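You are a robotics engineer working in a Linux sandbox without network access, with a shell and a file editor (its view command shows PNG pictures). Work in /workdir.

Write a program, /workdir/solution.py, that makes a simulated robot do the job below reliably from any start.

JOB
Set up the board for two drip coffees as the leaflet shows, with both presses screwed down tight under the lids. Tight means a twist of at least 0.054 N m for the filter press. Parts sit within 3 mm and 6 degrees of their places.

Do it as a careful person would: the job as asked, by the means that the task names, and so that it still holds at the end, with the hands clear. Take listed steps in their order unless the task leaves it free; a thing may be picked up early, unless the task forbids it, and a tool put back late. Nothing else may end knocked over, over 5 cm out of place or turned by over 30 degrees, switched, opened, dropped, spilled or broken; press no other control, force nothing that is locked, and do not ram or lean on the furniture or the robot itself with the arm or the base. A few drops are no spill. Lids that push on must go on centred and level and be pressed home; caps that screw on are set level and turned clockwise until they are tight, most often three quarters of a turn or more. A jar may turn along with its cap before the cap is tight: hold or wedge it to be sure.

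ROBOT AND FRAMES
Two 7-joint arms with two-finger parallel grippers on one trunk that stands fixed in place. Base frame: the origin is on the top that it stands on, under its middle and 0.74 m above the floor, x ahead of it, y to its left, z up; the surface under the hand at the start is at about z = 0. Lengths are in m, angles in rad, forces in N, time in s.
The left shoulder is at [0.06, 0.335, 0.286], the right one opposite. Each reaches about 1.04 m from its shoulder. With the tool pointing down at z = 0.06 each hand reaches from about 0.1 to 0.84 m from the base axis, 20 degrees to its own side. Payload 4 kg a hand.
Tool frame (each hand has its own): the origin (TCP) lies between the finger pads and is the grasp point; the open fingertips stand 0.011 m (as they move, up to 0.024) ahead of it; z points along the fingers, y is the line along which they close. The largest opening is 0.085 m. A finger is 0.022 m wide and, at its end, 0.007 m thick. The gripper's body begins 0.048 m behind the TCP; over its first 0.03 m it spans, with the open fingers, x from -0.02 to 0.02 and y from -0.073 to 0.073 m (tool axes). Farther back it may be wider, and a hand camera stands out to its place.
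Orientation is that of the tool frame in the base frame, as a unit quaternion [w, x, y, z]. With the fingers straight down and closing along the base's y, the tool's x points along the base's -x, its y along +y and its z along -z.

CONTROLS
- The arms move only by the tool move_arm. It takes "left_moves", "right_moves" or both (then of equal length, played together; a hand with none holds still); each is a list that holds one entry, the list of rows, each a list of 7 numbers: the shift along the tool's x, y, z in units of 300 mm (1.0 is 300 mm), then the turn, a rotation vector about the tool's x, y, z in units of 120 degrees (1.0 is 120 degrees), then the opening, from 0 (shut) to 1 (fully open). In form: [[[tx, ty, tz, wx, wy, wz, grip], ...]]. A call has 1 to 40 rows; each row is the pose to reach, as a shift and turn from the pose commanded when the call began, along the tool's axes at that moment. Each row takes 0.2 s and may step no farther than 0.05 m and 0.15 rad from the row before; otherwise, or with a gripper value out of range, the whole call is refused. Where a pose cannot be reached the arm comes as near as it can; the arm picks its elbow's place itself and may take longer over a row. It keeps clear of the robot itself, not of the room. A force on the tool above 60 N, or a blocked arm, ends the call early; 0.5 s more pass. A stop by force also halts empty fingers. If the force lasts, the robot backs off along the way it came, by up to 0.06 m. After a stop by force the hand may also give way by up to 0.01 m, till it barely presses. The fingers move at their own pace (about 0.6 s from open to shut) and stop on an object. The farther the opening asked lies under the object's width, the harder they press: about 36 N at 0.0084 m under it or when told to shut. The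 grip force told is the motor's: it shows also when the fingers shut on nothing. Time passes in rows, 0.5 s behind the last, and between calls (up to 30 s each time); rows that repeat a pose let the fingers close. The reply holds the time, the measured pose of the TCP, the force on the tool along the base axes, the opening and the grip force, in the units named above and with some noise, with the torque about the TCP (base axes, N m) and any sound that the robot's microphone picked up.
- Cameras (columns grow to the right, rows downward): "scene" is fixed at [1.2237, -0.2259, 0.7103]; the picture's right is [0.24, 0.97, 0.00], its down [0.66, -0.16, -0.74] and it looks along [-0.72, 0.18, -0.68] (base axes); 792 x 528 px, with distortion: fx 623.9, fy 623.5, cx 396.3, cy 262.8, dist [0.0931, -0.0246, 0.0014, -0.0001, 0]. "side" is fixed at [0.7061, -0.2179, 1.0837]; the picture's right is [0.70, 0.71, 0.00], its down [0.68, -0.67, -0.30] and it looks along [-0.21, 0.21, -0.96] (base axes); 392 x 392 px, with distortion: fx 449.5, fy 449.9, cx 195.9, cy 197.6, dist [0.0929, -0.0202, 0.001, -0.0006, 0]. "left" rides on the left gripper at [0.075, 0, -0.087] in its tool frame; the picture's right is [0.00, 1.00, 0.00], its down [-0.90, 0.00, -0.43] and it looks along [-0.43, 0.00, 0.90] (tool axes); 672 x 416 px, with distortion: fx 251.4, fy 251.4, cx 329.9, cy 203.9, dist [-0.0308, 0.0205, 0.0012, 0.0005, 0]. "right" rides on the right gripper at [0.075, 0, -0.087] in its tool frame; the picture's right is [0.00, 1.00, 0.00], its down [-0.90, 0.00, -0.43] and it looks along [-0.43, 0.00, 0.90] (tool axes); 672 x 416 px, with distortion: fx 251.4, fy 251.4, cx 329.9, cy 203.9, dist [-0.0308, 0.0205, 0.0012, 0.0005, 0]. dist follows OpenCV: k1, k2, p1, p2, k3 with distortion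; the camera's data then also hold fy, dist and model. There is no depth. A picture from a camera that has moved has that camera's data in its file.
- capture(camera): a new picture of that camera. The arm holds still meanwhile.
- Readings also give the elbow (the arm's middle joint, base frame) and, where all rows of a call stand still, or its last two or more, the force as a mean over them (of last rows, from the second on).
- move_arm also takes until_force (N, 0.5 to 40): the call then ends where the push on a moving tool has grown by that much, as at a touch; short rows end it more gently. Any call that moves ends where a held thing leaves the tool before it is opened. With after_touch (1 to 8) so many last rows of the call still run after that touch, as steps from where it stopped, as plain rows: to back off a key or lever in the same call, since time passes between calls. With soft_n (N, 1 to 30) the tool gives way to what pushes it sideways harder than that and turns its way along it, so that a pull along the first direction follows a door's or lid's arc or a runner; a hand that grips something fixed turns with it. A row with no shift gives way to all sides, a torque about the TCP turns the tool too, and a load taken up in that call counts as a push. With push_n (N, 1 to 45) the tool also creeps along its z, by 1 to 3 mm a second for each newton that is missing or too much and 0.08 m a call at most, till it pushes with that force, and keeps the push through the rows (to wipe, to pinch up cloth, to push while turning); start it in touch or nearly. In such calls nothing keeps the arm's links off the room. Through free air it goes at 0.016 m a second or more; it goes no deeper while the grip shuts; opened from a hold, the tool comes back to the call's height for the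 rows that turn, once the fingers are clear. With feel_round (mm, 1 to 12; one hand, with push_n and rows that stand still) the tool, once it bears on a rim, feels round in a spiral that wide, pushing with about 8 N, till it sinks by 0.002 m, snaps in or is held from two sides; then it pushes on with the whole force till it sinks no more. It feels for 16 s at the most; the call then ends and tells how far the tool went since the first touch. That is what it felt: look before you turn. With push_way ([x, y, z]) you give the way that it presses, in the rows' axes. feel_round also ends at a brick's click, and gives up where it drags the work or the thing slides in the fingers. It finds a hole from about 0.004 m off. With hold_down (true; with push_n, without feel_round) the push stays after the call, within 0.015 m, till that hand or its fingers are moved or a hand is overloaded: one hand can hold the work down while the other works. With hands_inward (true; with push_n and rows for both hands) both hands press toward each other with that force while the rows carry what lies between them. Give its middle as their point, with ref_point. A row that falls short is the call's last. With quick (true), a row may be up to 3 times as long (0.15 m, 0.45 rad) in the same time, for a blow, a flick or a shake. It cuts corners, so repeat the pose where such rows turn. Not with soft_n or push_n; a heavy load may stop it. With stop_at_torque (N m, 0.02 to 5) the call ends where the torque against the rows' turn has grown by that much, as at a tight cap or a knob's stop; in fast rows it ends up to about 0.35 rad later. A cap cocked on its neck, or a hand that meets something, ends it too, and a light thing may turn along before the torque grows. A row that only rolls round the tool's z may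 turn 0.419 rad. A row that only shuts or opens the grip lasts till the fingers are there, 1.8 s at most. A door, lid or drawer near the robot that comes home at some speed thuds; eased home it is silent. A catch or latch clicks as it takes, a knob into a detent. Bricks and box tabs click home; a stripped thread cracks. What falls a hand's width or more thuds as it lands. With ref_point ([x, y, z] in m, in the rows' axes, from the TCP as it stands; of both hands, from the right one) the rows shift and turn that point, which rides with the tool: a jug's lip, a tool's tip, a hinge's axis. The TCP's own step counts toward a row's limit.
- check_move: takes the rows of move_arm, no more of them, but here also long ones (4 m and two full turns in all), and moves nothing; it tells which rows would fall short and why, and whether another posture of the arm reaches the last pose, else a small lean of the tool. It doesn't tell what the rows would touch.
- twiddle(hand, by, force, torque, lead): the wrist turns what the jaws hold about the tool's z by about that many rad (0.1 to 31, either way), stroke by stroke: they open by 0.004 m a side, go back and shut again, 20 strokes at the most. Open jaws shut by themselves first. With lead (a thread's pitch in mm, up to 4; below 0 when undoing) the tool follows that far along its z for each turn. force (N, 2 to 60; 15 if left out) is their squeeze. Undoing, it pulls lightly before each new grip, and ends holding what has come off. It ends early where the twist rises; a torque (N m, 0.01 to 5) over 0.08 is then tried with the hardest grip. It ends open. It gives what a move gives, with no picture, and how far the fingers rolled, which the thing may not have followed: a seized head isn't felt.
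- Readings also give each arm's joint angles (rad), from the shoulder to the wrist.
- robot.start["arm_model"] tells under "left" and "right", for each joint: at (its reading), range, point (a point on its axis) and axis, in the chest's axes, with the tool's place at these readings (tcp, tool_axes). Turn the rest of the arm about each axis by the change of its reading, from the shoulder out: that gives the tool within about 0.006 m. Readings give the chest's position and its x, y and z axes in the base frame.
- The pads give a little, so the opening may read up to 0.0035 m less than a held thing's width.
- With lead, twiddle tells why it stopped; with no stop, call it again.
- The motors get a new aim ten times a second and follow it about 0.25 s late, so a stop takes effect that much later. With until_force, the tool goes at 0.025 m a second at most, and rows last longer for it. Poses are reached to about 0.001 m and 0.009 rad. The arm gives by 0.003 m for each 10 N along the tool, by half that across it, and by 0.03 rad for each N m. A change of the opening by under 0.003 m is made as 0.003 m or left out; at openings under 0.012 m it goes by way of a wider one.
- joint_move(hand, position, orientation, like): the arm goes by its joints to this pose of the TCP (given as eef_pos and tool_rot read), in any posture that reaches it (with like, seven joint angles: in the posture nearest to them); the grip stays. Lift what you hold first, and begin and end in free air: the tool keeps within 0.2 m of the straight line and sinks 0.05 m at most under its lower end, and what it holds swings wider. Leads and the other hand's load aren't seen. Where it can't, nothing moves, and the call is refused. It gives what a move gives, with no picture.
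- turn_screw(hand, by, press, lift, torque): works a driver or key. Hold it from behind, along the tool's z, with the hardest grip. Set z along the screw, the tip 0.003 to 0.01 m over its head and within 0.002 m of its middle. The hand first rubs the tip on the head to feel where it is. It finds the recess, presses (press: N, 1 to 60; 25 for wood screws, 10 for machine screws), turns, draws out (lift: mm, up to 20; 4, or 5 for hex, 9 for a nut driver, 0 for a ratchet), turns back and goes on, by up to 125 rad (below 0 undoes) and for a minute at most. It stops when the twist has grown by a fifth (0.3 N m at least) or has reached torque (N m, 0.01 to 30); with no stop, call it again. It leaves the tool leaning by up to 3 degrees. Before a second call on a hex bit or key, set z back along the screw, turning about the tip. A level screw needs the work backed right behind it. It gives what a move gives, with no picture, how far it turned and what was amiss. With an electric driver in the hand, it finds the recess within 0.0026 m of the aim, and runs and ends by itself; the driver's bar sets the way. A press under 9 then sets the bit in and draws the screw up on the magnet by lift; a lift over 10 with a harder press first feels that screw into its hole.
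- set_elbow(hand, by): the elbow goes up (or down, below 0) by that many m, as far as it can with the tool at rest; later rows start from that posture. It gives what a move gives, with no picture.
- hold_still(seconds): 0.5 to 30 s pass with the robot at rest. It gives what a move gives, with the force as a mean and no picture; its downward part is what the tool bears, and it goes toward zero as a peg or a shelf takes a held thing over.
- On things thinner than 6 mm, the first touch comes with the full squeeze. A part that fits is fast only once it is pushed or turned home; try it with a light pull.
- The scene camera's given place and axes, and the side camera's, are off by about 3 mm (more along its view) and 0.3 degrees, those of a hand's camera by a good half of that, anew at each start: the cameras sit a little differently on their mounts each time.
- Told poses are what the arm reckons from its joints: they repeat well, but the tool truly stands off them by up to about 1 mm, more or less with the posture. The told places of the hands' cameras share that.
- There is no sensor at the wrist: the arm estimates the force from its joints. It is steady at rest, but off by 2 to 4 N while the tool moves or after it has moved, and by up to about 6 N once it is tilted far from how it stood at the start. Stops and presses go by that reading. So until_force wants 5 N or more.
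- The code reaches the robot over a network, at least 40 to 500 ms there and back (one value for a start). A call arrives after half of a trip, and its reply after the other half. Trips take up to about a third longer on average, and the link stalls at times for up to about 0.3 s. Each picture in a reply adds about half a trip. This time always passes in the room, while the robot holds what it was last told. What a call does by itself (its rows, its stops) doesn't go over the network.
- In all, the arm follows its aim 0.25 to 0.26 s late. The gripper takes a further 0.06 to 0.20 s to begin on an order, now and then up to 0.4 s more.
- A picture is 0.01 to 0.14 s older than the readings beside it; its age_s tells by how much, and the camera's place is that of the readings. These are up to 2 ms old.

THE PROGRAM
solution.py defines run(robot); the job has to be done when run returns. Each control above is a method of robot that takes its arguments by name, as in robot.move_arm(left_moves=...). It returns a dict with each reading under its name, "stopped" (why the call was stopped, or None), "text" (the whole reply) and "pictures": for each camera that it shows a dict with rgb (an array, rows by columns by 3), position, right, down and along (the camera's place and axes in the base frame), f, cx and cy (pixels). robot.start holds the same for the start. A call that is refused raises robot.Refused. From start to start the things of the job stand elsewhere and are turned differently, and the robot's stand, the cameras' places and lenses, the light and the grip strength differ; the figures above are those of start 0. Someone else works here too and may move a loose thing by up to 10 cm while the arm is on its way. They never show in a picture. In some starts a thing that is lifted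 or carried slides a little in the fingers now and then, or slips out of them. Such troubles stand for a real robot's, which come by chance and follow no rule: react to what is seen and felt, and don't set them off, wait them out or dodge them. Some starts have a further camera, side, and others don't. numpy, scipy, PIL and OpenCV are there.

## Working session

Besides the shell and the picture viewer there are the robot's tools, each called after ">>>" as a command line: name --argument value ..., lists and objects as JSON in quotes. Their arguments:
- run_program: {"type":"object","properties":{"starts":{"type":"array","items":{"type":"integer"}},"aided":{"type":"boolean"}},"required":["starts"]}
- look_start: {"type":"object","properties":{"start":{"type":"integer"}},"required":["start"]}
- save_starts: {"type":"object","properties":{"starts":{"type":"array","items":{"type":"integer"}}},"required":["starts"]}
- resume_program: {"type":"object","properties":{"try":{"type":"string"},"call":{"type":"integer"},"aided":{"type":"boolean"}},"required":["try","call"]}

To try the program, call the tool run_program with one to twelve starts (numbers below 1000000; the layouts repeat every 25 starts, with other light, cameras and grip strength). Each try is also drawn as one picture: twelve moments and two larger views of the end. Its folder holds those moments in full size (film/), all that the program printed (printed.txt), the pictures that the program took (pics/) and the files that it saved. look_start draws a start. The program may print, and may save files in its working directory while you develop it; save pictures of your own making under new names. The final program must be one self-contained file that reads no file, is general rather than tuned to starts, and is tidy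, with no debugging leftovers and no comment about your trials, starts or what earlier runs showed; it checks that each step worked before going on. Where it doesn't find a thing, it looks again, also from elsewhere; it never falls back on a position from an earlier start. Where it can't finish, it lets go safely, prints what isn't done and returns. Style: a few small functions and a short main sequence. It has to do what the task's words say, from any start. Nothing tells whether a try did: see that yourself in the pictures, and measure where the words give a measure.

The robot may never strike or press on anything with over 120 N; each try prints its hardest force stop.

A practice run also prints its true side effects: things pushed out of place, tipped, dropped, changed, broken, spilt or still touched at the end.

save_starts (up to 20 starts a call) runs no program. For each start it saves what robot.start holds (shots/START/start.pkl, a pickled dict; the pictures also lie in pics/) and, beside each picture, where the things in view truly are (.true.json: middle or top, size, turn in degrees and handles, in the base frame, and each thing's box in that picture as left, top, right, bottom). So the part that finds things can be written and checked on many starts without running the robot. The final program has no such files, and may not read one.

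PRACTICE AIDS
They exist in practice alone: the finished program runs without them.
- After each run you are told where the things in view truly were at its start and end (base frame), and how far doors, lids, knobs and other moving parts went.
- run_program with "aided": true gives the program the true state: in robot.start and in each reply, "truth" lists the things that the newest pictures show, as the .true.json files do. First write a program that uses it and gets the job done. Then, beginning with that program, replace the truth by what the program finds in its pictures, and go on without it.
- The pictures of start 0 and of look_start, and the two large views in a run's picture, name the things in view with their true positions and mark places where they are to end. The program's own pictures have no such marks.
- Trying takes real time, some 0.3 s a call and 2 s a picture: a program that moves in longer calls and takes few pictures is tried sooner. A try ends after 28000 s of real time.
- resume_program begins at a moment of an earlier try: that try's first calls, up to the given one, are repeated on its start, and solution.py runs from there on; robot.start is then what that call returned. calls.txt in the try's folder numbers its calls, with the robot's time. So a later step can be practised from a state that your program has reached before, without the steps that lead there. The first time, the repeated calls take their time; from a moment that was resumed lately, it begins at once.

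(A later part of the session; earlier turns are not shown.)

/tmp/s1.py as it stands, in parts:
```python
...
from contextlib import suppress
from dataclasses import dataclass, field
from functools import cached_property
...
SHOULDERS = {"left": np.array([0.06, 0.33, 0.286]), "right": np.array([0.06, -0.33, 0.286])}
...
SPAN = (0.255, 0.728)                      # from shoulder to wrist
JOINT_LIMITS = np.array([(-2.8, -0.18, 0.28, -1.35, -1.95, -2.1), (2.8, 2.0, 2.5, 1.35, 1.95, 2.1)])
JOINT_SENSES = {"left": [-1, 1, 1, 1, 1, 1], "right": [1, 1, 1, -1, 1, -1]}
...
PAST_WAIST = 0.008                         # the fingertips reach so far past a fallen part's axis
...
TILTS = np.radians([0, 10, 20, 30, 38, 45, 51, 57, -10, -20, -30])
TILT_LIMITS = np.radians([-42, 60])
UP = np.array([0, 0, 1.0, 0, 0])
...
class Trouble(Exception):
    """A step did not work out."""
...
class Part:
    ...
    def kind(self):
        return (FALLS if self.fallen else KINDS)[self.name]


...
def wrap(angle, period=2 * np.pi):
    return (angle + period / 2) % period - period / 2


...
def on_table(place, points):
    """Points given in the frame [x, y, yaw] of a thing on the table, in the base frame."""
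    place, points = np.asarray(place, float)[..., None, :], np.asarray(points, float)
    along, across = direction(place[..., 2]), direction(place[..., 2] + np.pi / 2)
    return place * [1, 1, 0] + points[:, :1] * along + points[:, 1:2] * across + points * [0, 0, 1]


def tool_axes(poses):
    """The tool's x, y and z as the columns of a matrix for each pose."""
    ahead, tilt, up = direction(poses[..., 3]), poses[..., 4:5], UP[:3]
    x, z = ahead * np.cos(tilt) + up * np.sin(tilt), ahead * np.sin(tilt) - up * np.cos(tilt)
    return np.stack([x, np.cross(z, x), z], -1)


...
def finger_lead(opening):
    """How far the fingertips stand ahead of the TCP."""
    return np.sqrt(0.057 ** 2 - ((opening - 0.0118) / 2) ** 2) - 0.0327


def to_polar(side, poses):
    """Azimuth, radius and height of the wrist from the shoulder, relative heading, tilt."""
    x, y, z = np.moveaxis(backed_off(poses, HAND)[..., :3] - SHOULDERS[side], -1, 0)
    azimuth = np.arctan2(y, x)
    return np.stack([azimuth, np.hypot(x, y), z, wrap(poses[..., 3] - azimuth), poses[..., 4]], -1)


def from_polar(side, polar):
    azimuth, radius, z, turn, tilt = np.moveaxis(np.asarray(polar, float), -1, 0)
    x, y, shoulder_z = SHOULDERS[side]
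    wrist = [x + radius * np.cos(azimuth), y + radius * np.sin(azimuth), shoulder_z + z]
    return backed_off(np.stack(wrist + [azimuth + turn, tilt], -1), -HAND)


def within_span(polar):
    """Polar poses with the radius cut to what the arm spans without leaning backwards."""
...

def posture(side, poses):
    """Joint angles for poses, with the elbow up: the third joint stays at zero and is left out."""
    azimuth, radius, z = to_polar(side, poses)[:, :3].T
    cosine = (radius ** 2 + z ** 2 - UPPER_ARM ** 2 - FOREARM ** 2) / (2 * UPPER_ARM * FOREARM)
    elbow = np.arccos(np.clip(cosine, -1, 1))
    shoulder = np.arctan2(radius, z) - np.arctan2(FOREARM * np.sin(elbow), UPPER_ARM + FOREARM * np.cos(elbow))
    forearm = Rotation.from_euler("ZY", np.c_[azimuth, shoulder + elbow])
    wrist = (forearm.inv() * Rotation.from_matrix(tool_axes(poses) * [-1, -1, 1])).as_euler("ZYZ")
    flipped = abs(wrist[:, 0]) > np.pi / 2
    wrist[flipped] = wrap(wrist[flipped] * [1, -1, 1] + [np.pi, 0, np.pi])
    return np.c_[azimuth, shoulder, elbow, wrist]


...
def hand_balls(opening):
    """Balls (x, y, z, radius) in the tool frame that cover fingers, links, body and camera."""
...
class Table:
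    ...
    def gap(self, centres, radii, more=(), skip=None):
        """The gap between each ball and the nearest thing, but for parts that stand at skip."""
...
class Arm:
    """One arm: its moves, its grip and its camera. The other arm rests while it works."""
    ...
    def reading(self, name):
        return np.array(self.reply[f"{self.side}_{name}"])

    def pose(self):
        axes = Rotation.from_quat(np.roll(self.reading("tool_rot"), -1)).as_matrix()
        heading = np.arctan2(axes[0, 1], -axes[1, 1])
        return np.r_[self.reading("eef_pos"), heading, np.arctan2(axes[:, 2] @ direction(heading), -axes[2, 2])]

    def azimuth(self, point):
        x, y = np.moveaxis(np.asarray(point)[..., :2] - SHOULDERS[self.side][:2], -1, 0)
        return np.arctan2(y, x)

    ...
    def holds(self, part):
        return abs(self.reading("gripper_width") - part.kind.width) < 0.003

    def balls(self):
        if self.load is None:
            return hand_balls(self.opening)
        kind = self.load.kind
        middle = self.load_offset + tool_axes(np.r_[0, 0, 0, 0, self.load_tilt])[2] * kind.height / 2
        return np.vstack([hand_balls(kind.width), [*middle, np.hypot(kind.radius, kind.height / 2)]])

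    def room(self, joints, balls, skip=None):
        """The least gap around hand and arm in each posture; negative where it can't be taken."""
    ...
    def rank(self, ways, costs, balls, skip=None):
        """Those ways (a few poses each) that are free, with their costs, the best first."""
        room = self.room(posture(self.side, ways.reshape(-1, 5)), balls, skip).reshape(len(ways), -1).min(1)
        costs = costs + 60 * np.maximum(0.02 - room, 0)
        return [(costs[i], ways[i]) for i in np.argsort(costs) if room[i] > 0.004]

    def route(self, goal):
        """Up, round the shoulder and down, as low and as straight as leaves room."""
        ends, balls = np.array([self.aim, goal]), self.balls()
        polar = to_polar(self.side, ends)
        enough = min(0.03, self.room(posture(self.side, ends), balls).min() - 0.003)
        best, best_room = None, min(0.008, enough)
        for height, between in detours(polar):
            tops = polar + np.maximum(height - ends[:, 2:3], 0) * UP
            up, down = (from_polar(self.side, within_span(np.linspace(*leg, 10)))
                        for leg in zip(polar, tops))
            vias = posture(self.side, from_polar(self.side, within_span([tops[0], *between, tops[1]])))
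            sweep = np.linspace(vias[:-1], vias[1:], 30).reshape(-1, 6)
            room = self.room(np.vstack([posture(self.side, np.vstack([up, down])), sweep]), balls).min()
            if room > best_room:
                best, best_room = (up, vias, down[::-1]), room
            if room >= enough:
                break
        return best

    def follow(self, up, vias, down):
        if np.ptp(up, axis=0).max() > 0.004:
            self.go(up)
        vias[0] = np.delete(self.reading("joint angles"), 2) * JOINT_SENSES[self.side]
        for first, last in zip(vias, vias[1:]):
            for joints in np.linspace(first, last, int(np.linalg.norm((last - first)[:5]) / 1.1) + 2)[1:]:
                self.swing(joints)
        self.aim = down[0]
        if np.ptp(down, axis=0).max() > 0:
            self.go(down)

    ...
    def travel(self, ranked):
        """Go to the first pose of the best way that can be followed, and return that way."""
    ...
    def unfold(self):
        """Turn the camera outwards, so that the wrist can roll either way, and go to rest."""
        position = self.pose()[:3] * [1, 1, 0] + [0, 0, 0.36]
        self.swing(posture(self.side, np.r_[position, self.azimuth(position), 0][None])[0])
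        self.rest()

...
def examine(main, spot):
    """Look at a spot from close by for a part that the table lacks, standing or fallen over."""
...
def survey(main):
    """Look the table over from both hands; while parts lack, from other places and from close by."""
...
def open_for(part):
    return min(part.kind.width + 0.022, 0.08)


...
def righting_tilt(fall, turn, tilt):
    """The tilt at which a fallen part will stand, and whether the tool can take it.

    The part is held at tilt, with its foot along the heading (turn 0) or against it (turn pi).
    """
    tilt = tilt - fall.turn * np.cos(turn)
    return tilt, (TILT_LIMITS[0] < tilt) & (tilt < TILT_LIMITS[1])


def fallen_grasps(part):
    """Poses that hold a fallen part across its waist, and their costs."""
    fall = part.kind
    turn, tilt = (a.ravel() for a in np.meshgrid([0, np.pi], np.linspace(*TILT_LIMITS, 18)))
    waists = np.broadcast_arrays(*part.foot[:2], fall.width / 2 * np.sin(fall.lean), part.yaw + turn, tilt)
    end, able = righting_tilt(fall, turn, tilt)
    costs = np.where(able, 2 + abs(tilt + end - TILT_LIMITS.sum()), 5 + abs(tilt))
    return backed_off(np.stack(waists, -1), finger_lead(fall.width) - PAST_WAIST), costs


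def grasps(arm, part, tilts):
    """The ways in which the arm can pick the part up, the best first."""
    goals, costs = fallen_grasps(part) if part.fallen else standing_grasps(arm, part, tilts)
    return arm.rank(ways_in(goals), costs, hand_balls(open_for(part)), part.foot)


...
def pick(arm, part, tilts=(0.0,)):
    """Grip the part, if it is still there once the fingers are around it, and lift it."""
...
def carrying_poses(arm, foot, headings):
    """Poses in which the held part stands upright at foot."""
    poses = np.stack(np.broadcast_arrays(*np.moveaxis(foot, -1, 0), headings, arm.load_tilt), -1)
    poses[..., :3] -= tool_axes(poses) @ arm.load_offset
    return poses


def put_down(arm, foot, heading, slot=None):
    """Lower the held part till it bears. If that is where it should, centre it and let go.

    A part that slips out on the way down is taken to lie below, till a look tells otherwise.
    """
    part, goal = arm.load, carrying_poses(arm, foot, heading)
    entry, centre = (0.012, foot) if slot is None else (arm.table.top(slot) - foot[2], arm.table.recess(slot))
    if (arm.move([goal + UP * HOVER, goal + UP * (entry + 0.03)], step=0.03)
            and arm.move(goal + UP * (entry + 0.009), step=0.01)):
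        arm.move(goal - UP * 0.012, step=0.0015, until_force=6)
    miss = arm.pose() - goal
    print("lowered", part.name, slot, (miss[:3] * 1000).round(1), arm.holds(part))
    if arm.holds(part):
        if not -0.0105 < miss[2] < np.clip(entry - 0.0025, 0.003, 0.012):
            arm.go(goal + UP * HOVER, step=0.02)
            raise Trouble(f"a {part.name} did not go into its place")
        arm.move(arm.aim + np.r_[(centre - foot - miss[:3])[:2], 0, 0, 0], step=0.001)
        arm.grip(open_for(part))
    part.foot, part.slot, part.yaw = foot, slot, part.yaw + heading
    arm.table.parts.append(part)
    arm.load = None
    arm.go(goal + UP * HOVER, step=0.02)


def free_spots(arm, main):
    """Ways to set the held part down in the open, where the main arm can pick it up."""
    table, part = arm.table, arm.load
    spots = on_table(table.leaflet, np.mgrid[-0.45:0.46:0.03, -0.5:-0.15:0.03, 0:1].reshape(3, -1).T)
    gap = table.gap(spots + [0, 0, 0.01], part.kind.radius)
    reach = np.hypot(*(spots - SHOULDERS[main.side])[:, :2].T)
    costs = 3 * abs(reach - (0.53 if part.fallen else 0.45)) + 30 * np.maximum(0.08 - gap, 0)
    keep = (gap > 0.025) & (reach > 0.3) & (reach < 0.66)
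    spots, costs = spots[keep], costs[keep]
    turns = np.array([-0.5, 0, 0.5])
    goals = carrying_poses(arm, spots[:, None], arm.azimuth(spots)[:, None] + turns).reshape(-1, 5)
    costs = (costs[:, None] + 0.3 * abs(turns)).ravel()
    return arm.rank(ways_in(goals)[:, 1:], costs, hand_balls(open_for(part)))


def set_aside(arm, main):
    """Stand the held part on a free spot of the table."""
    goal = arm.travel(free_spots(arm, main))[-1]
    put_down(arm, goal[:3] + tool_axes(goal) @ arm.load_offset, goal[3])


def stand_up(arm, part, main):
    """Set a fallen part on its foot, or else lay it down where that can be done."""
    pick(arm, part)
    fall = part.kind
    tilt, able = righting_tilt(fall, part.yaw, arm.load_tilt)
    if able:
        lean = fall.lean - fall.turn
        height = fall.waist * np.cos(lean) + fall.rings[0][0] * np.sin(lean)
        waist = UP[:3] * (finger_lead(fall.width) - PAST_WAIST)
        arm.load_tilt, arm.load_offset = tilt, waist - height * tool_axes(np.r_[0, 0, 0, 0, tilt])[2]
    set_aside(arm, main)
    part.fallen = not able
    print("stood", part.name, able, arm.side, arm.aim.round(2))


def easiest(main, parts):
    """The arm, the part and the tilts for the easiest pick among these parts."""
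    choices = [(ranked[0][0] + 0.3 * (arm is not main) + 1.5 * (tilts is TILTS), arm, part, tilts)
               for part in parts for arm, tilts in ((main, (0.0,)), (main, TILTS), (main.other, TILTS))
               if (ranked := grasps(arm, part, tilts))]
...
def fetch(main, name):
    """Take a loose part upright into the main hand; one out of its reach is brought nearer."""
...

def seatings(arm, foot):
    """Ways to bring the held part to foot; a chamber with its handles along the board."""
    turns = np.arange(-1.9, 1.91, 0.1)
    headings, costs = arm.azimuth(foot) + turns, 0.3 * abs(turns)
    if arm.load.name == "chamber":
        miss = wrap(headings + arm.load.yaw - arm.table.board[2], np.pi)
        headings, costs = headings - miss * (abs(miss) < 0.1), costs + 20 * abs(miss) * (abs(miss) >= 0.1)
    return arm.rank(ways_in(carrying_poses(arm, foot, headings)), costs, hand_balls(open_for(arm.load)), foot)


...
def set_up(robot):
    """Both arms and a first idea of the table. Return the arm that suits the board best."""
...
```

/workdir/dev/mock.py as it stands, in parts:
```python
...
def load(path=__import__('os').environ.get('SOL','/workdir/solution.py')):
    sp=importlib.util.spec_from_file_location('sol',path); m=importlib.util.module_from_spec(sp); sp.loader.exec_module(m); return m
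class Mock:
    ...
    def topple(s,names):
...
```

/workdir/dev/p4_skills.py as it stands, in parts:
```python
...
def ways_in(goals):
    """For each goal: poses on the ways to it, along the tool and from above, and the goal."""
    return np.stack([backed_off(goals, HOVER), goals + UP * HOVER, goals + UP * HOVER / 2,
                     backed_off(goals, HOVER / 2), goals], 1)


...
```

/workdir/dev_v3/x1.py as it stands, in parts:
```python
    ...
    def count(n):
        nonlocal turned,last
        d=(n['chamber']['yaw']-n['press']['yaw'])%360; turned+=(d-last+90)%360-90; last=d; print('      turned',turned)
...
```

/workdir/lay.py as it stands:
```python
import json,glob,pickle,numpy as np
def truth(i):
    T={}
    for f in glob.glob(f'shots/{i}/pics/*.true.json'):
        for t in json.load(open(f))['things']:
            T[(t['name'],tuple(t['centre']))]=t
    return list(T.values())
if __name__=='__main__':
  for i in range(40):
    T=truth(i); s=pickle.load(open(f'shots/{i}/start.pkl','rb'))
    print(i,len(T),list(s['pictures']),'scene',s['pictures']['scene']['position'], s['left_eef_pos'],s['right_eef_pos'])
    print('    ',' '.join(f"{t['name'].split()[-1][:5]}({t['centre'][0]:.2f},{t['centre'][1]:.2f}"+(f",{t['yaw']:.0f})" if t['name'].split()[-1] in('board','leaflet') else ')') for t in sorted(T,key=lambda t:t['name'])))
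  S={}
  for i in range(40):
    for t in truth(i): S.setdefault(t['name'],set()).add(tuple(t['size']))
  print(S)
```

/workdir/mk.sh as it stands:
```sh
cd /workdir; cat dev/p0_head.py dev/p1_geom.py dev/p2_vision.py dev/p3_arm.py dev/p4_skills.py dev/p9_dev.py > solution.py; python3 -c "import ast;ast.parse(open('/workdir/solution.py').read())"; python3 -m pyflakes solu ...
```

```bash
cd /workdir && cat > dev/t_f8.py <<'E'
import sys,io,contextlib,os
sys.path.insert(0,'/workdir/dev')
from mock import *
np.set_printoptions(precision=2,suppress=True,linewidth=200)
ok=n=0
for i in map(int,sys.argv[2:]):
  for k in range(int(sys.argv[1])):
    name=('glass','lid','press')[k%3]
    S=load(); m=Mock(i,S,0,100*i+k); m.topple([name]); buf=io.StringIO(); u=[u for u in m.T if u.get('fallen')][0]; f0=u['foot'].copy(); y0=u['yaw']
    with contextlib.redirect_stdout(buf):
        main=S.set_up(m); main.other.unfold(); main.unfold(); S.survey(main); tb=main.table
        part=[p for p in tb.parts if p.fallen]
        if not part: print('X'); continue
        part=part[0]; tb.parts.remove(part); gap=tb.gap(part.foot+[0,0,0.02],0); tb.parts.append(part)
        loose=tb.loose; tb.loose=lambda nm=None:[part] if nm else loose(); err=None
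        try: S.fetch(main,name)
        except S.Trouble as e: err=e
    n+=1; ok+=err is None
    if err:
        a=[(np.hypot(*(f0-S.SHOULDERS[s])[:2]),np.degrees(S.wrap(y0-np.arctan2(*(f0-S.SHOULDERS[s])[1::-1])))) for s in('left','right')]
        print(i,k,name,f0[:2],'reach/turn',' '.join(f'{r:.2f}/{t:.0f}' for r,t in a),f'gap {gap:.3f}',err,[l for l in buf.getvalue().split('\n') if 'stood' in l][:2],[ (a.side,a.aim) for a in(main,main.other) if a.load],flush=True)
print(ok,n)
E
export SOL=/tmp/s1.py; (timeout 560 python3 dev/t_f8.py 6 0 1 2 3 4 5 6 7 8 9 10 11 12 > /tmp/a.txt 2>&1 & timeout 560 python3 dev/t_f8.py 6 13 14 15 16 17 18 19 20 21 22 23 24 > /tmp/b.txt 2>&1; wait); cat /tmp/a.txt /tmp/b.txt | cut -c1-260
```

```text
0 0 glass [0.77 0.17] reach/turn 0.73/-84 0.87/-132 gap 0.083 the right arm finds no way [] [('right', array([0.77, 0.16, 0.12, 1.45, 0.94]))]
0 1 lid [0.12 0.15] reach/turn 0.19/-141 0.48/63 gap 0.041 the right arm finds no way [] [('right', array([ 0.12,  0.14,  0.12, -0.59, -0.63]))]
0 2 press [ 0.81 -0.06] reach/turn 0.85/-177 0.80/136 gap 0.063 the right arm finds no way ['stood press False right [0.25 0.02 0.12 1.07 0.42]'] [('right', array([ 0.25,  0.03,  0.12,  1.07, -0.31]))]
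0 3 glass [0.75 0.11] reach/turn 0.72/-117 0.82/-168 gap 0.049 the right arm finds no way ['stood glass False right [0.25 0.02 0.13 1.07 0.42]'] [('right', array([ 0.25,  0.02,  0.13,  1.07, -0.31]))]
0 4 lid [ 0.76 -0.05] reach/turn 0.79/-22 0.75/-72 gap 0.063 the right arm finds no way [] [('right', array([ 0.75, -0.04,  0.12,  2.26, -0.63]))]
0 5 press [ 0.77 -0.05] reach/turn 0.81/-115 0.77/-164 gap 0.056 the right arm finds no way ['stood press False right [0.22 0.02 0.12 1.14 0.21]'] [('right', array([ 0.22,  0.02,  0.12,  1.14, -0.31]))]
1 3 glass [0.64 0.  ] reach/turn 0.67/-63 0.67/-121 gap 0.062 the left arm finds no way [] [('left', array([ 0.64,  0.01,  0.13,  1.54, -0.52]))]
2 2 press [0.68 0.04] reach/turn 0.69/-54 0.73/-109 gap 0.049 the next part is not within sight and reach [] []
3 0 glass [ 0.9  -0.01] reach/turn 0.91/113 0.90/70 gap 0.151 the next part is not within sight and reach [] []
3 1 lid [ 0.72 -0.13] reach/turn 0.80/-0 0.69/-52 gap 0.041 the next part is not within sight and reach [] []
4 3 glass [ 0.97 -0.07] reach/turn 0.99/72 0.95/33 gap 0.206 the next part is not within sight and reach [] []
5 1 lid [0.9  0.08] reach/turn 0.88/-105 0.93/-147 gap 0.135 the next part is not within sight and reach [] []
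5 4 lid [0.87 0.17] reach/turn 0.82/-83 0.95/-126 gap 0.115 the next part is not within sight and reach [] []
5 5 press [0.55 0.11] reach/turn 0.53/-167 0.66/127 gap 0.078 the left arm finds no way [] [('left', array([ 0.55,  0.11,  0.12, -0.19, -0.42]))]
6 1 lid [ 0.04 -0.11] reach/turn 0.44/128 0.22/-59 gap 0.064 the next part is not within sight and reach [] []
7 1 lid [0.74 0.09] reach/turn 0.72/-166 0.80/143 gap 0.083 a fallen lid can't be stood up ['stood lid False left [ 0.43 -0.08  0.12 -0.84  0.1 ]', 'stood lid False left [ 0.43 -0.08  0.12 -0.84 -0.  ]'] []
7 3 glass [0.13 0.05] reach/turn 0.29/-85 0.39/120 gap 0.067 the left arm finds no way [] [('left', array([ 0.14,  0.05,  0.13,  0.34, -0.52]))]
7 4 lid [0.03 0.23] reach/turn 0.11/130 0.56/-70 gap 0.047 a fallen lid can't be stood up ['stood lid False right [ 0.43 -0.08  0.12  0.6  -0.21]', 'stood lid False left [ 0.43 -0.08  0.12 -0.84 -0.  ]'] []
7 5 press [ 0.64 -0.02] reach/turn 0.68/-61 0.65/-121 gap 0.084 the left arm finds no way [] [('left', array([ 0.64, -0.02,  0.12,  1.52, -0.52]))]
8 0 glass [ 1.   -0.06] reach/turn 1.02/-24 0.98/-62 gap 0.174 the next part is not within sight and reach [] []
8 1 lid [0.79 0.11] reach/turn 0.77/32 0.86/-16 gap 0.075 a fallen lid can't be stood up ['stood lid False left [ 0.1  -0.15  0.12 -1.49  0.21]', 'stood lid False left [ 0.1  -0.16  0.12 -1.49 -0.  ]'] []
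8 4 lid [0.78 0.14] reach/turn 0.74/-55 0.85/-103 gap 0.061 the next part is not within sight and reach [] []
9 2 press [-0.01  0.21] reach/turn 0.14/16 0.55/159 gap 0.077 a fallen press can't be stood up ['stood press False right [0.02 0.15 0.12 1.64 0.21]', 'stood press False right [ 0.02  0.16  0.13  1.64 -0.  ]'] []
9 3 glass [-0.12 -0.11] reach/turn 0.48/147 0.28/-95 gap 0.088 the left arm finds no way [] []
9 4 lid [-0.04  0.12] reach/turn 0.23/-129 0.47/13 gap 0.038 the next part is not within sight and reach [] []
9 5 press [0.02 0.19] reach/turn 0.15/-137 0.52/23 gap 0.088 the right arm finds no way [] [('right', array([0.03, 0.18, 0.12, 2.05, 0.73]))]
10 0 glass [ 0.29 -0.05] reach/turn 0.44/-87 0.36/163 gap 0.085 the right arm finds no way [] [('right', array([ 0.29, -0.05,  0.13,  0.59, -0.31]))]
10 2 press [0.67 0.07] reach/turn 0.66/-148 0.73/156 gap 0.063 the right arm finds no way ['stood press False right [0.18 0.03 0.12 1.25 0.1 ]'] [('right', array([ 0.18,  0.04,  0.12,  1.25, -0.42]))]
10 4 lid [0.86 0.06] reach/turn 0.84/-111 0.89/-156 gap 0.072 the next part is not within sight and reach [] []
10 5 press [0.01 0.11] reach/turn 0.22/101 0.44/-98 gap 0.057 the next part is not within sight and reach [] []
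11 1 lid [ 0.11 -0.05] reach/turn 0.38/64 0.29/-99 gap 0.046 a fallen lid can't be stood up ['stood lid False right [0.1  0.14 0.12 1.49 0.1 ]', 'stood lid False right [ 0.1   0.14  0.12  1.49 -0.  ]'] []
11 3 glass [ 0.14 -0.15] reach/turn 0.49/110 0.20/-35 gap 0.129 a fallen glass can't be stood up ['stood glass False right [ 0.1   0.14  0.13  0.99 -0.21]', 'stood glass False right [ 0.1   0.14  0.13  1.49 -0.  ]'] []
11 4 lid [ 0.84 -0.15] reach/turn 0.92/-144 0.80/171 gap 0.101 a fallen lid can't be stood up ['stood lid False right [0.1  0.13 0.12 1.49 0.31]', 'stood lid False right [ 0.1   0.14  0.12  1.49 -0.  ]'] []
12 4 lid [0.18 0.08] reach/turn 0.27/35 0.43/-103 gap 0.053 the next part is not within sight and reach [] []
42 76
13 0 glass [0.03 0.1 ] reach/turn 0.23/87 0.43/-106 gap 0.051 the next part is not within sight and reach [] []
13 2 press [ 0.7  -0.06] reach/turn 0.75/167 0.70/113 gap 0.055 the left arm finds no way ['stood press False left [ 0.38  0.23  0.12 -0.31  0.21]'] [('left', array([ 0.39,  0.23,  0.12, -0.31, -0.31]))]
14 1 lid [ 0.93 -0.07] reach/turn 0.95/-153 0.90/165 gap 0.154 a fallen lid can't be stood up ['stood lid False right [0.11 0.13 0.12 1.97 0.73]', 'stood lid False right [ 0.11  0.14  0.12  1.47 -0.  ]'] []
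14 3 glass [ 0.69 -0.24] reach/turn 0.85/-128 0.64/-178 gap 0.100 a fallen glass can't be stood up ['stood glass False right [ 0.11  0.14  0.13  1.47 -0.  ]', 'stood glass False right [ 0.11  0.14  0.13  1.47 -0.  ]'] []
14 4 lid [ 0.87 -0.08] reach/turn 0.90/-111 0.85/-155 gap 0.119 a fallen lid can't be stood up ['stood lid False right [0.11 0.16 0.12 1.47 0.52]', 'stood lid False right [ 0.11  0.14  0.12  1.47 -0.  ]'] []
16 1 lid [0.2  0.03] reach/turn 0.33/-18 0.39/-152 gap 0.070 a fallen lid can't be stood up ['stood lid False right [ 0.14  0.12  0.12  1.39 -0.  ]', 'stood lid False right [ 0.14  0.12  0.12  1.39 -0.  ]'] []
16 3 glass [0.77 0.03] reach/turn 0.77/-37 0.80/-87 gap 0.064 the left arm finds no way [] [('left', array([ 0.77,  0.03,  0.13,  2.1 , -0.52]))]
16 4 lid [ 0.73 -0.27] reach/turn 0.90/-118 0.68/-165 gap 0.113 a fallen lid can't be stood up ['stood lid False right [ 0.23 -0.06  0.12  1.01 -0.  ]', 'stood lid False right [ 0.23 -0.06  0.12  1.01 -0.  ]'] []
17 0 glass [0.11 0.08] reach/turn 0.25/-97 0.42/99 gap 0.069 the left arm finds no way [] [('left', array([ 0.11,  0.08,  0.13,  0.05, -0.52]))]
17 1 lid [ 0.4  -0.24] reach/turn 0.67/56 0.35/-17 gap 0.032 the next part is not within sight and reach [] []
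17 3 glass [ 0.42 -0.39] reach/turn 0.80/150 0.36/96 gap 0.088 the left arm finds no way ['stood glass False left [ 0.38  0.1   0.13 -0.62  0.42]'] [('left', array([ 0.39,  0.1 ,  0.13, -0.62, -0.52]))]
17 4 lid [0.25 0.28] reach/turn 0.19/-154 0.64/117 gap 0.042 the next part is not within sight and reach [] []
17 5 press [ 0.36 -0.35] reach/turn 0.74/-66 0.30/-128 gap 0.051 the left arm finds no way [] [('left', array([ 0.36, -0.35,  0.12,  0.83, -0.31]))]
18 0 glass [ 0.23 -0.39] reach/turn 0.74/129 0.18/72 gap 0.118 a fallen glass can't be stood up ['stood glass False right [ 0.1   0.14  0.13  0.98 -0.42]', 'stood glass False right [ 0.07  0.13  0.13  1.54 -0.  ]'] []
18 1 lid [ 0.38 -0.37] reach/turn 0.76/-61 0.32/-120 gap 0.060 a fallen lid can't be stood up ['stood lid False right [ 0.07  0.13  0.12  1.54 -0.  ]', 'stood lid False right [ 0.07  0.13  0.12  1.54 -0.  ]'] []
19 0 glass [ 0.1  -0.17] reach/turn 0.50/87 0.17/-77 gap 0.108 the left arm finds no way [] [('left', array([ 0.09, -0.17,  0.13, -3.13, -0.31]))]
19 1 lid [ 0.83 -0.21] reach/turn 0.94/48 0.78/4 gap 0.116 the left arm finds no way ['stood lid False right [0.27 0.03 0.12 1.05 0.31]'] [('left', array([ 0.27,  0.03,  0.12, -2.09, -0.52]))]
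19 2 press [0.25 0.03] reach/turn 0.35/-134 0.40/105 gap 0.095 the left arm finds no way [] [('left', array([ 0.25,  0.03,  0.12, -0.21, -0.52]))]
19 4 lid [ 0.89 -0.19] reach/turn 0.98/-94 0.84/-136 gap 0.174 the next part is not within sight and reach [] []
19 5 press [ 0.15 -0.08] reach/turn 0.42/-25 0.27/-173 gap 0.080 the right arm finds no way [] [('right', array([ 0.15, -0.07,  0.12,  1.36, -0.52]))]
20 2 press [0.12 0.05] reach/turn 0.28/135 0.39/-25 gap 0.053 the left arm finds no way ['stood press False left [ 0.35  0.22  0.13 -0.36 -0.  ]'] [('left', array([ 0.36,  0.22,  0.12, -0.36, -0.52]))]
20 4 lid [ 0.25 -0.  ] reach/turn 0.38/107 0.38/-13 gap 0.040 the next part is not within sight and reach [] []
20 5 press [ 0.7  -0.01] reach/turn 0.72/122 0.71/67 gap 0.097 the right arm finds no way [] [('right', array([ 0.7 , -0.02,  0.12, -1.52, -0.52]))]
21 0 glass [ 0.04 -0.09] reach/turn 0.42/41 0.24/-145 gap 0.048 the right arm finds no way ['stood glass False left [ 0.3  -0.14  0.13 -1.09 -0.1 ]'] [('right', array([ 0.3 , -0.13,  0.13,  2.05, -0.52]))]
21 4 lid [ 0.09 -0.23] reach/turn 0.57/78 0.10/-81 gap 0.040 the next part is not within sight and reach [] []
21 5 press [ 0.4  -0.15] reach/turn 0.59/-100 0.39/178 gap 0.089 the right arm finds no way [] [('right', array([ 0.41, -0.15,  0.12,  0.44, -0.31]))]
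22 1 lid [ 0.94 -0.31] reach/turn 1.08/-94 0.88/-131 gap 0.193 the next part is not within sight and reach [] []
22 2 press [0.54 0.1 ] reach/turn 0.53/-146 0.65/147 gap 0.047 the next part is not within sight and reach [] []
22 4 lid [ 0.93 -0.27] reach/turn 1.06/-97 0.87/-135 gap 0.171 a fallen lid can't be stood up ['stood lid False right [0.13 0.15 0.12 1.93 0.84]', 'stood lid False right [ 0.16  0.19  0.12  1.37 -0.  ]'] []
22 5 press [0.93 0.01] reach/turn 0.92/80 0.93/39 gap 0.150 the next part is not within sight and reach [] []
24 0 glass [0.86 0.12] reach/turn 0.83/-63 0.92/-107 gap 0.150 the next part is not within sight and reach [] []
24 4 lid [ 0.7  -0.12] reach/turn 0.78/-73 0.67/-126 gap 0.067 a fallen lid can't be stood up ['stood lid False right [ 0.21  0.11  0.12  1.75 -0.  ]', 'stood lid False right [ 0.21  0.11  0.12  1.75 -0.  ]'] []
24 5 press [0.6  0.09] reach/turn 0.59/119 0.68/57 gap 0.052 the right arm finds no way [] [('right', array([ 0.6 ,  0.08,  0.12, -1.49, -0.31]))]
36 69
```

```bash
cd /workdir && cat > dev/t_f9.py <<'E'
import sys,io,contextlib,os
sys.path.insert(0,'/workdir/dev')
from mock import *
np.set_printoptions(precision=2,suppress=True,linewidth=200)
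S=load(); side='right'
print('feasibility without obstacles: rows tilt, columns reach 0.25..0.85; turn 0 | 0.3 | 0.6 | 1.0 | 1.57')
for tilt in (-42,-35,-28,-20,0,20,35,45,52,60):
    row=[]
    for turn in (0,0.3,0.6,1.0,1.57):
        r=np.arange(0.25,0.96,0.05); g=np.c_[S.SHOULDERS[side][0]+r,S.SHOULDERS[side][1]+0*r,0*r+0.03,0*r+turn,0*r+np.radians(tilt)]
        w=S.ways_in(g); w=np.concatenate([w,(g+S.UP*0.15)[:,None]],1); j=S.posture(side,w.reshape(-1,5))
        ok=((j>S.JOINT_LIMITS[0])&(j<S.JOINT_LIMITS[1])); 
        ok=ok.reshape(len(r),-1,6); way=ok[:,:5].all(1); 
        row.append(''.join(('#' if ok[i].all() else '+') if way[i].all() else str(np.argmin(way[i])) for i in range(len(r))))
    print(f'{tilt:4d}',' | '.join(row))
E
python3 dev/t_f9.py; python3 - <<'E'
import pickle
s=pickle.load(open('/workdir/shots/0/start.pkl','rb'))
print([j['range'] for j in s['arm_model']['right']['joints']] if 'joints' in s['arm_model']['right'] else s['arm_model']['right'])
E
```

```text
feasibility without obstacles: rows tilt, columns reach 0.25..0.85; turn 0 | 0.3 | 0.6 | 1.0 | 1.57
 -42 ####42222222222 | ####42222222222 | #####2222222222 | ######222222222 | #########222222
 -35 #####2222222222 | #####4222222222 | ######222222222 | #######22222222 | #########222222
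 -28 ######222222222 | ######222222222 | #######22222222 | ########2222222 | #########222222
 -20 #######22222222 | #######22222222 | ########2222222 | ########2222222 | #########+22222
   0 #########+22222 | #########+22222 | #########+22222 | #########+22222 | #########+22222
  20 222#########222 | 22233#######222 | 2233#######+222 | 2355#######2222 | 555555###+22222
  35 22222########+2 | 22222#333####22 | 22233333#####22 | 2333555####+222 | 55555555#222222
  45 012222########2 | 122222##+333##2 | 2222++33333##22 | 233333555###222 | 555555555222222
  52 0012222######## | 122222####+333# | 2222++++3333##2 | 2333333555##222 | 555555555222222
  60 0011222######## | 1122222#####+33 | 2222####++33332 | 23333333355#222 | 555555552222222
{'at': [0.00489, 0.3721, -0.65101, 1.56608, 0.23108, 1.28125, 2.45236], 'range': [[-3.05433, 3.05433], [-2.19911, 2.19911], [-3.05433, 3.05433], [0.03491, 2.53073], [-3.05433, 3.05433], [-2.04204, 2.04204], [-3.05433, 3.05433]], 'point': [[0.06, -0.33, -0.1283], [0.06, -0.3354, 0.0], [0.1366, -0.3414, 0.196], [0.2094, -0.336, 0.3934], [0.36, -0.2039, 0.3354], [0.4383, -0.1392, 0.3052], [0.4381, -0.1388, 0.1378]], 'axis': [[0.0, 0.0, 1.0], [-0.0048, 1.0, 0.0], [-0.3636, -0.0017, -0.9315], [-0.5683, 0.7928, 0.2204], [-0.7398, -0.6095, 0.2849], [-0.6357, 0.772, 0.0009], [0.0001, -0.0011, 1.0]], 'slides': [False, False, False, False, False, False, False], 'tcp': [0.4381, -0.1387, -0.0043], 'tool_axes': [[-1.0, 0.0003, 0.0001], [0.0003, 1.0, 0.0011], [-0.0001, 0.0011, -1.0]]}
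```

```bash
cd /workdir && python3 - <<'E'
def sub(f,a,b,n=1):
    s=open(f).read(); assert s.count(a)>=1,(f,a); assert n!=1 or s.count(a)==1,(f,a,s.count(a)); open(f,'w').write(s.replace(a,b))
H,G,V,A,S=[f'dev/{x}.py' for x in('p0_head','p1_geom','p2_vision','p3_arm','p4_skills')]
sub(H,"-1.95, -2.1), (2.8, 2.0, 2.5, 1.35, 1.95, 2.1)","-1.95, -2.75), (2.8, 2.0, 2.5, 1.35, 1.95, 2.75)")
sub(S,'''    turn, tilt = (a.ravel() for a in np.meshgrid([0, np.pi], np.linspace(*TILT_LIMITS, 18)))
    waists = np.broadcast_arrays(*part.foot[:2], fall.width / 2 * np.sin(fall.lean), part.yaw + turn, tilt)
    end, able = righting_tilt(fall, turn, tilt)
    costs = np.where(able, 2 + abs(tilt + end - TILT_LIMITS.sum()), 5 + abs(tilt))
''','''    turns = np.add.outer([0, np.pi], [-0.5, -0.3, -0.15, 0, 0.15, 0.3, 0.5])
    turn, tilt = (a.ravel() for a in np.meshgrid(turns, np.linspace(*TILT_LIMITS, 18)))
    waists = np.broadcast_arrays(*part.foot[:2], fall.width / 2 * np.sin(fall.lean), part.yaw + turn, tilt)
    end, able = righting_tilt(fall, turn, tilt)
    costs = np.where(able, 2 + abs(tilt + end - 0.2), 6 + abs(tilt)) + 4 * abs(np.sin(turn))
''')
sub(S,'''    tilt = tilt - fall.turn * np.cos(turn)
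    return tilt, (TILT_LIMITS[0] < tilt) & (tilt < TILT_LIMITS[1])''','''    tilt = tilt - fall.turn * np.sign(np.cos(turn))
    return tilt, (TILT_LIMITS[0] < tilt) & (tilt < TILT_LIMITS[1]) & (abs(np.sin(turn)) < 0.2)''')
sub(A,'''- part.kind.width) < 0.003''','''- part.kind.width) < (0.01 if part.fallen else 0.003)''')
a=open(S).read(); i=a.index("def free_spots("); j=a.index("def seatings(")
a=a[:i]+'''def free_spots(arm, main):
    """Ways to set the held part down in the open, the best where the main arm can pick it up."""
    table, part = arm.table, arm.load
    spots = on_table(table.leaflet, np.mgrid[-0.45:0.46:0.03, -0.5:-0.15:0.03, 0:1].reshape(3, -1).T)
    gap = table.gap(spots + [0, 0, 0.01], part.kind.radius)
    reach = np.hypot(*(spots - SHOULDERS[main.side])[:, :2].T)
    costs = 3 * abs(reach - 0.45) + 30 * np.maximum(0.08 - gap, 0) + 5 * (abs(reach - 0.48) > 0.18)
    spots, costs = spots[gap > 0.025], costs[gap > 0.025]
    turns = np.linspace(-1.5, 1.5, 7)
    goals = carrying_poses(arm, spots[:, None], arm.azimuth(spots)[:, None] + turns).reshape(-1, 5)
    costs = (costs[:, None] + 0.3 * abs(turns)).ravel()
    return arm.rank(ways_in(goals)[:, 1:], costs, hand_balls(open_for(part)))


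def set_aside(arm, ranked):
    """Set the held part down on the table by the best of these ways."""
    goal = arm.travel(ranked)[-1]
    put_down(arm, carried_foot(arm, goal), goal[3])


def hard_to_right(arm, goal):
    """Whether the fallen part in the hand, laid down at goal, could not be stood up from there."""
    laid = replace(arm.load, foot=carried_foot(arm, goal), yaw=arm.load.yaw + goal[3])
    return all(cost > 4 for either in (arm, arm.other) for cost, _ in grasps(either, laid)[:1])


def stand_up(arm, part, main):
    """Set a fallen part on its foot, or else lay it down where that can be done."""
    pick(arm, part)
    fall, ways = part.kind, free_spots(arm, main)
    tilt, able = righting_tilt(fall, part.yaw, arm.load_tilt)
    if able:
        lean = fall.lean - fall.turn
        height = fall.waist * np.cos(lean) + fall.rings[0][0] * np.sin(lean)
        waist = UP[:3] * (finger_lead(fall.width) - PAST_WAIST)
        arm.load_tilt, arm.load_offset = tilt, waist - height * tool_axes(np.r_[0, 0, 0, 0, tilt])[2]
        set_aside(arm, free_spots(arm, main))
        part.fallen = False
    else:
        set_aside(arm, sorted(ways[::1 + len(ways) // 100], key=lambda way: hard_to_right(arm, way[1][-1])))
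        arm.table.parts.remove(part)
        examine(main, part.foot)
    print("stood", part.name, able, arm.side, arm.aim.round(2))


def fetch(main, name):
    """Take a loose part upright into the main hand; one out of its reach is brought nearer."""
    for _ in range(5):
        choices = [(ranked[0][0] + 0.3 * (arm is not main) + 3 * (tilts is TILTS), arm, part, tilts)
                   for part in main.table.loose(name)
                   for arm, tilts in ((main, (0.0,)), (main, TILTS), (main.other, TILTS))
                   if (tilts is TILTS or not part.fallen) and (ranked := grasps(arm, part, tilts))]
        if not choices:
            break
        _, arm, part, tilts = min(choices, key=lambda choice: choice[0])
        if tilts is not TILTS:
            return pick(main, part)
        if part.fallen:
            stand_up(arm, part, main)
        else:
            pick(arm, part, TILTS)
            set_aside(arm, free_spots(arm, main))
    raise Trouble(f"there is no {name} within reach")


'''+a[j:]
open(S,'w').write(a)
sub(S,"def grasps(arm, part, tilts):","def grasps(arm, part, tilts=(0.0,)):")
sub(S,"            set_aside(arm, main)\n","            set_aside(arm, free_spots(arm, main))\n")
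sub(S,'''def put_down(''','''def carried_foot(arm, pose):
    return pose[:3] + tool_axes(pose) @ arm.load_offset


def put_down(''')
sub(H,"import dataclass, field","import dataclass, field, replace")
sub('dev/t_f8.py',"tb.loose=lambda nm=None:[part] if nm else loose()","keep=[p for p in loose(name) if p is not part]; tb.loose=lambda nm=None:[p for p in loose(nm) if p not in keep]")
E
sh mk.sh; cp solution.py /tmp/s1.py; python3 dev/t_f9.py | head -12; export SOL=/tmp/s1.py; (timeout 560 python3 dev/t_f8.py 6 0 1 2 3 4 5 6 7 8 9 10 11 12 > /tmp/a.txt 2>&1 & timeout 560 python3 dev/t_f8.py 6 13 14 15 16 17 18 19 20 21 22 23 24 > /tmp/b.txt 2>&1; wait); cat /tmp/a.txt /tmp/b.txt | cut -c1-260
```

```text
feasibility without obstacles: rows tilt, columns reach 0.25..0.85; turn 0 | 0.3 | 0.6 | 1.0 | 1.57
 -42 ####42222222222 | ####42222222222 | #####2222222222 | ######222222222 | #########222222
 -35 #####2222222222 | #####4222222222 | ######222222222 | #######22222222 | #########222222
 -28 ######222222222 | ######222222222 | #######22222222 | ########2222222 | #########222222
 -20 #######22222222 | #######22222222 | ########2222222 | ########2222222 | #########+22222
   0 #########+22222 | #########+22222 | #########+22222 | #########+22222 | #########+22222
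  20 222#########222 | 22233#######222 | 2233#######+222 | 23#########2222 | 5########+22222
  35 22222########+2 | 22222#333####22 | 22233333#####22 | 2333#######+222 | 555######222222
  45 012222########2 | 122222##+333##2 | 2222++33333##22 | 233333######222 | 555######222222
  52 0012222######## | 122222####+333# | 2222++++3333##2 | 2333333#####222 | 5555#####222222
  60 0011222######## | 1122222#####+33 | 2222####++33332 | 233333333###222 | 5555####2222222
3 1 lid [ 0.72 -0.13] reach/turn 0.80/-0 0.69/-52 gap 0.041 there is no lid within reach [] []
5 4 lid [0.87 0.17] reach/turn 0.82/-83 0.95/-126 gap 0.115 there is no lid within reach [] []
8 0 glass [ 1.   -0.06] reach/turn 1.02/-24 0.98/-62 gap 0.174 there is no glass within reach [] []
9 3 glass [-0.12 -0.11] reach/turn 0.48/147 0.28/-95 gap 0.088 the left arm finds no way [] []
72 76
17 1 lid [ 0.4  -0.24] reach/turn 0.67/56 0.35/-17 gap 0.032 there is no lid within reach [] []
18 5 press [ 0.35 -0.03] reach/turn 0.46/88 0.42/-9 gap 0.065 the right arm finds no way [] [('right', array([ 0.35, -0.03,  0.12,  3.79, -0.31]))]
21 5 press [ 0.4  -0.15] reach/turn 0.59/-100 0.39/178 gap 0.089 the right arm finds no way [] [('right', array([ 0.41, -0.15,  0.12,  0.44, -0.31]))]
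22 0 glass [0.45 0.06] reach/turn 0.48/105 0.55/26 gap 0.057 the right arm finds no way [] [('right', array([0.45, 0.05, 0.13, 1.23, 0.73]))]
66 70
```

```bash
cd /workdir && cat > dev/t_f10.py <<'E'
import sys,io,contextlib,os
sys.path.insert(0,'/workdir/dev')
from mock import *
np.set_printoptions(precision=2,suppress=True,linewidth=200)
for i,k in [(18,5),(21,5),(22,0),(9,3)]:
    name=('glass','lid','press')[k%3]
    S=load(); m=Mock(i,S,0,100*i+k); m.topple([name]); buf=io.StringIO()
    with contextlib.redirect_stdout(buf):
        main=S.set_up(m); main.other.unfold(); main.unfold(); S.survey(main); tb=main.table
    part=[p for p in tb.parts if p.fallen][0]
    loose=tb.loose; keep=[p for p in loose(name) if p is not part]; tb.loose=lambda nm=None:[p for p in loose(nm) if p not in keep]
    ot=S.Arm.travel
    def tr(arm,ranked):
        try: return ot(arm,ranked)
        except S.Trouble:
            print(i,k,arm.side,len(ranked),arm.aim,S.posture(arm.side,arm.aim[None]),'room',arm.room(S.posture(arm.side,arm.aim[None]),arm.balls()))
            for c,w in ranked[:12:3]: print('    ',round(c,2),w[0],S.posture(arm.side,w[:1]),arm.room(S.posture(arm.side,w[:1]),arm.balls()))
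            raise
    S.Arm.travel=tr
    try: S.fetch(main,name)
    except S.Trouble as e: pass
E
SOL=/tmp/s1.py python3 dev/t_f10.py
```

```text
18 5 right 27 [ 0.35 -0.03  0.12  3.79 -0.31] [[ 0.86  0.36  2.2  -0.23  0.29 -2.73]] room [0.04]
     2.47 [0.08 0.18 0.11 2.05 1.04] [[ 1.1   0.79  2.31 -0.96 -1.02  0.03]] [0.03]
     7.31 [0.37 0.33 0.11 1.13 1.04] [[ 1.13  0.89  1.81  0.   -0.59  0.  ]] [0.04]
     7.42 [0.31 0.33 0.11 1.21 1.04] [[ 1.21  0.87  1.89  0.   -0.65  0.  ]] [0.05]
     7.56 [0.4  0.36 0.11 0.61 1.04] [[ 1.35  1.    1.46  1.28 -0.65 -0.77]] [0.03]
21 5 right 0 [ 0.41 -0.15  0.12  0.44 -0.31] [[0.47 0.63 1.65 0.01 1.17 0.02]] room [0.06]
22 0 right 199 [0.45 0.05 0.13 1.23 0.73] [[ 0.52  0.58  2.11 -1.28 -0.47  0.68]] room [0.01]
     0.39 [ 0.13  0.17  0.14  0.93 -0.62] [[1.29 1.06 0.83 0.22 1.83 0.36]] [0.03]
     0.58 [ 0.13  0.13  0.14  0.43 -0.62] [[1.16 0.86 1.26 0.4  1.51 0.61]] [0.06]
     0.9 [ 0.16  0.16  0.14  0.87 -0.62] [[1.23 1.06 0.82 0.22 1.84 0.36]] [0.05]
     1.05 [ 0.17  0.16  0.14  0.37 -0.62] [[1.11 0.93 1.11 0.4  1.58 0.65]] [0.05]
9 3 left 13 [-0.09 -0.1   0.15 -2.86  0.45] [[-1.62  0.46  1.95 -0.7   0.69  1.77]] room [0.01]
     0.0 [ 0.64  0.33  0.87 -0.    1.57] [[-0.   -0.    1.04  0.    0.53 -0.  ]] [0.11]
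     0.3 [ 0.61  0.16  0.87 -0.3   1.57] [[-0.3  -0.    1.04  0.    0.53 -0.  ]] [0.11]
     0.45 [ 0.58  0.08  0.87 -0.45  1.57] [[-0.45 -0.    1.04 -0.    0.53 -0.  ]] [0.11]
     0.75 [ 0.48 -0.07  0.87 -0.75  1.57] [[-0.75 -0.    1.04  0.    0.53 -0.  ]] [0.08]
9 3 right 44 [ 0.63 -0.24  0.87  0.15  1.57] [[ 0.15 -0.    1.04  0.    0.53  0.  ]] room [0.09]
     6.0 [-0.12 -0.11  0.13  3.75 -0.  ] [[ 2.26  0.24  2.28 -0.    0.62 -1.48]] [0.04]
     6.43 [-0.11 -0.11  0.13  3.75  0.1 ] [[ 2.11  0.24  2.29  0.18  0.62 -1.78]] [0.01]
     6.6 [-0.12 -0.11  0.13  3.6  -0.  ] [[ 2.26  0.24  2.28  0.    0.62 -1.33]] [0.03]
     6.7 [-0.13 -0.12  0.13  0.76  0.1 ] [[ 2.42  0.25  2.29 -0.18  0.63  1.81]] [0.04]
```

```bash
cd /workdir && python3 - <<'E'
def sub(f,a,b,n=1):
    s=open(f).read(); assert s.count(a)>=1,(f,a); assert n!=1 or s.count(a)==1,(f,a,s.count(a)); open(f,'w').write(s.replace(a,b))
H,G,V,A,S=[f'dev/{x}.py' for x in('p0_head','p1_geom','p2_vision','p3_arm','p4_skills')]
sub(H,"0.28, -1.35, -1.95, -2.75), (2.8, 2.0, 2.5, 1.35, 1.95, 2.75)])","0.28, -2.9, -1.95, -2.95), (2.8, 2.0, 2.5, 2.9, 1.95, 2.95)])\nEASY_ROLLS = [1.35, 2.65]                  # of forearm and hand, for poses to work in")
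sub(G,'''def posture(side, poses):
    """Joint angles for poses, with the elbow up: the third joint stays at zero and is left out."""''','''def posture(side, poses, roll=0.0):
    """Joint angles for poses, with the elbow up and the forearm's roll near the given one.

    The third joint stays at zero and is left out.
    """''')
sub(G,"flipped = abs(wrist[:, 0]) > np.pi / 2","flipped = abs(wrap(wrist[:, 0] - roll)) > np.pi / 2")
sub(A,'''        vias[0] = np.delete(self.reading("joint angles"), 2) * JOINT_SENSES[self.side]
''','')
sub(A,'''        room = self.room(posture(self.side, ways.reshape(-1, 5)), balls, skip).reshape(len(ways), -1).min(1)
''','''        joints = posture(self.side, ways.reshape(-1, 5))
        room = self.room(joints, balls, skip) * (abs(joints[:, [3, 5]]) < EASY_ROLLS).all(1)
        room = room.reshape(len(ways), -1).min(1)
''')
sub(A,'''        polar = to_polar(self.side, ends)
''','''        polar, roll = to_polar(self.side, ends), self.reading("joint angles")[4] * JOINT_SENSES[self.side][3]
''')
sub(A,'''            vias = posture(self.side, from_polar(self.side, within_span([tops[0], *between, tops[1]])))
''','''            vias = from_polar(self.side, within_span([tops[0], *between, tops[1]]))
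            vias = posture(self.side, vias, roll * np.eye(len(vias))[0])
''')
a=open(S).read(); i=a.index("def hard_to_right("); j=a.index("def fetch(")
a=a[:i]+'''def lay_down(arm, main):
    """Lay the fallen part in the hand down where it is easiest to stand up, and look at it."""
    def cost(way):
        goal = way[1][-1]
        laid = replace(part, foot=carried_foot(arm, goal), yaw=part.yaw + goal[3])
        return 0.1 * way[0] + min([9] + [c for either in (arm, arm.other) for c, _ in grasps(either, laid)])

    part, ways = arm.load, free_spots(arm, main)
    set_aside(arm, sorted(ways[::1 + len(ways) // 100], key=cost))
    arm.table.parts.remove(part)
    examine(main, part.foot)


def stand_up(arm, part, main):
    """Set a fallen part on its foot, or else lay it down where that can be done."""
    pick(arm, part)
    fall, lying = part.kind, (arm.load_tilt, arm.load_offset)
    tilt, able = righting_tilt(fall, part.yaw, arm.load_tilt)
    lean = fall.lean - fall.turn
    height = fall.waist * np.cos(lean) + fall.rings[0][0] * np.sin(lean)
    waist = UP[:3] * (finger_lead(fall.width) - PAST_WAIST)
    arm.load_tilt, arm.load_offset = tilt, waist - height * tool_axes(np.r_[0, 0, 0, 0, tilt])[2]
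    if able and (ways := free_spots(arm, main)):
        set_aside(arm, ways)
        part.fallen = False
    else:
        arm.load_tilt, arm.load_offset = lying
        lay_down(arm, main)
    print("stood", part.name, not part.fallen, arm.side, arm.aim.round(2))


'''+a[j:]
open(S,'w').write(a)
E
sh mk.sh; cp solution.py /tmp/s1.py; export SOL=/tmp/s1.py; (timeout 570 python3 dev/t_f8.py 9 0 1 2 3 4 5 6 7 8 9 10 11 12 > /tmp/a.txt 2>&1 & timeout 570 python3 dev/t_f8.py 9 13 14 15 16 17 18 19 20 21 22 23 24 > /tmp/b.txt 2>&1; wait); cat /tmp/a.txt /tmp/b.txt | cut -c1-260
```

```text
3 1 lid [ 0.72 -0.13] reach/turn 0.80/-0 0.69/-52 gap 0.041 there is no lid within reach [] []
5 4 lid [0.87 0.17] reach/turn 0.82/-83 0.95/-126 gap 0.115 there is no lid within reach [] []
6 6 glass [0.8  0.12] reach/turn 0.77/-105 0.87/-152 gap 0.048 there is no glass within reach [] []
8 0 glass [ 1.   -0.06] reach/turn 1.02/-24 0.98/-62 gap 0.174 there is no glass within reach [] []
9 3 glass [-0.12 -0.11] reach/turn 0.48/147 0.28/-95 gap 0.088 the left arm finds no way [] []
17 1 lid [ 0.4  -0.24] reach/turn 0.67/56 0.35/-17 gap 0.032 there is no lid within reach [] []
21 5 press [ 0.4  -0.15] reach/turn 0.59/-100 0.39/178 gap 0.089 there is no press within reach ['stood press False right [ 0.43 -0.38  0.15  0.49  0.3 ]', 'stood press False right [ 0.43 -0.38  0.15  0.49  0.3 ]'] []
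```

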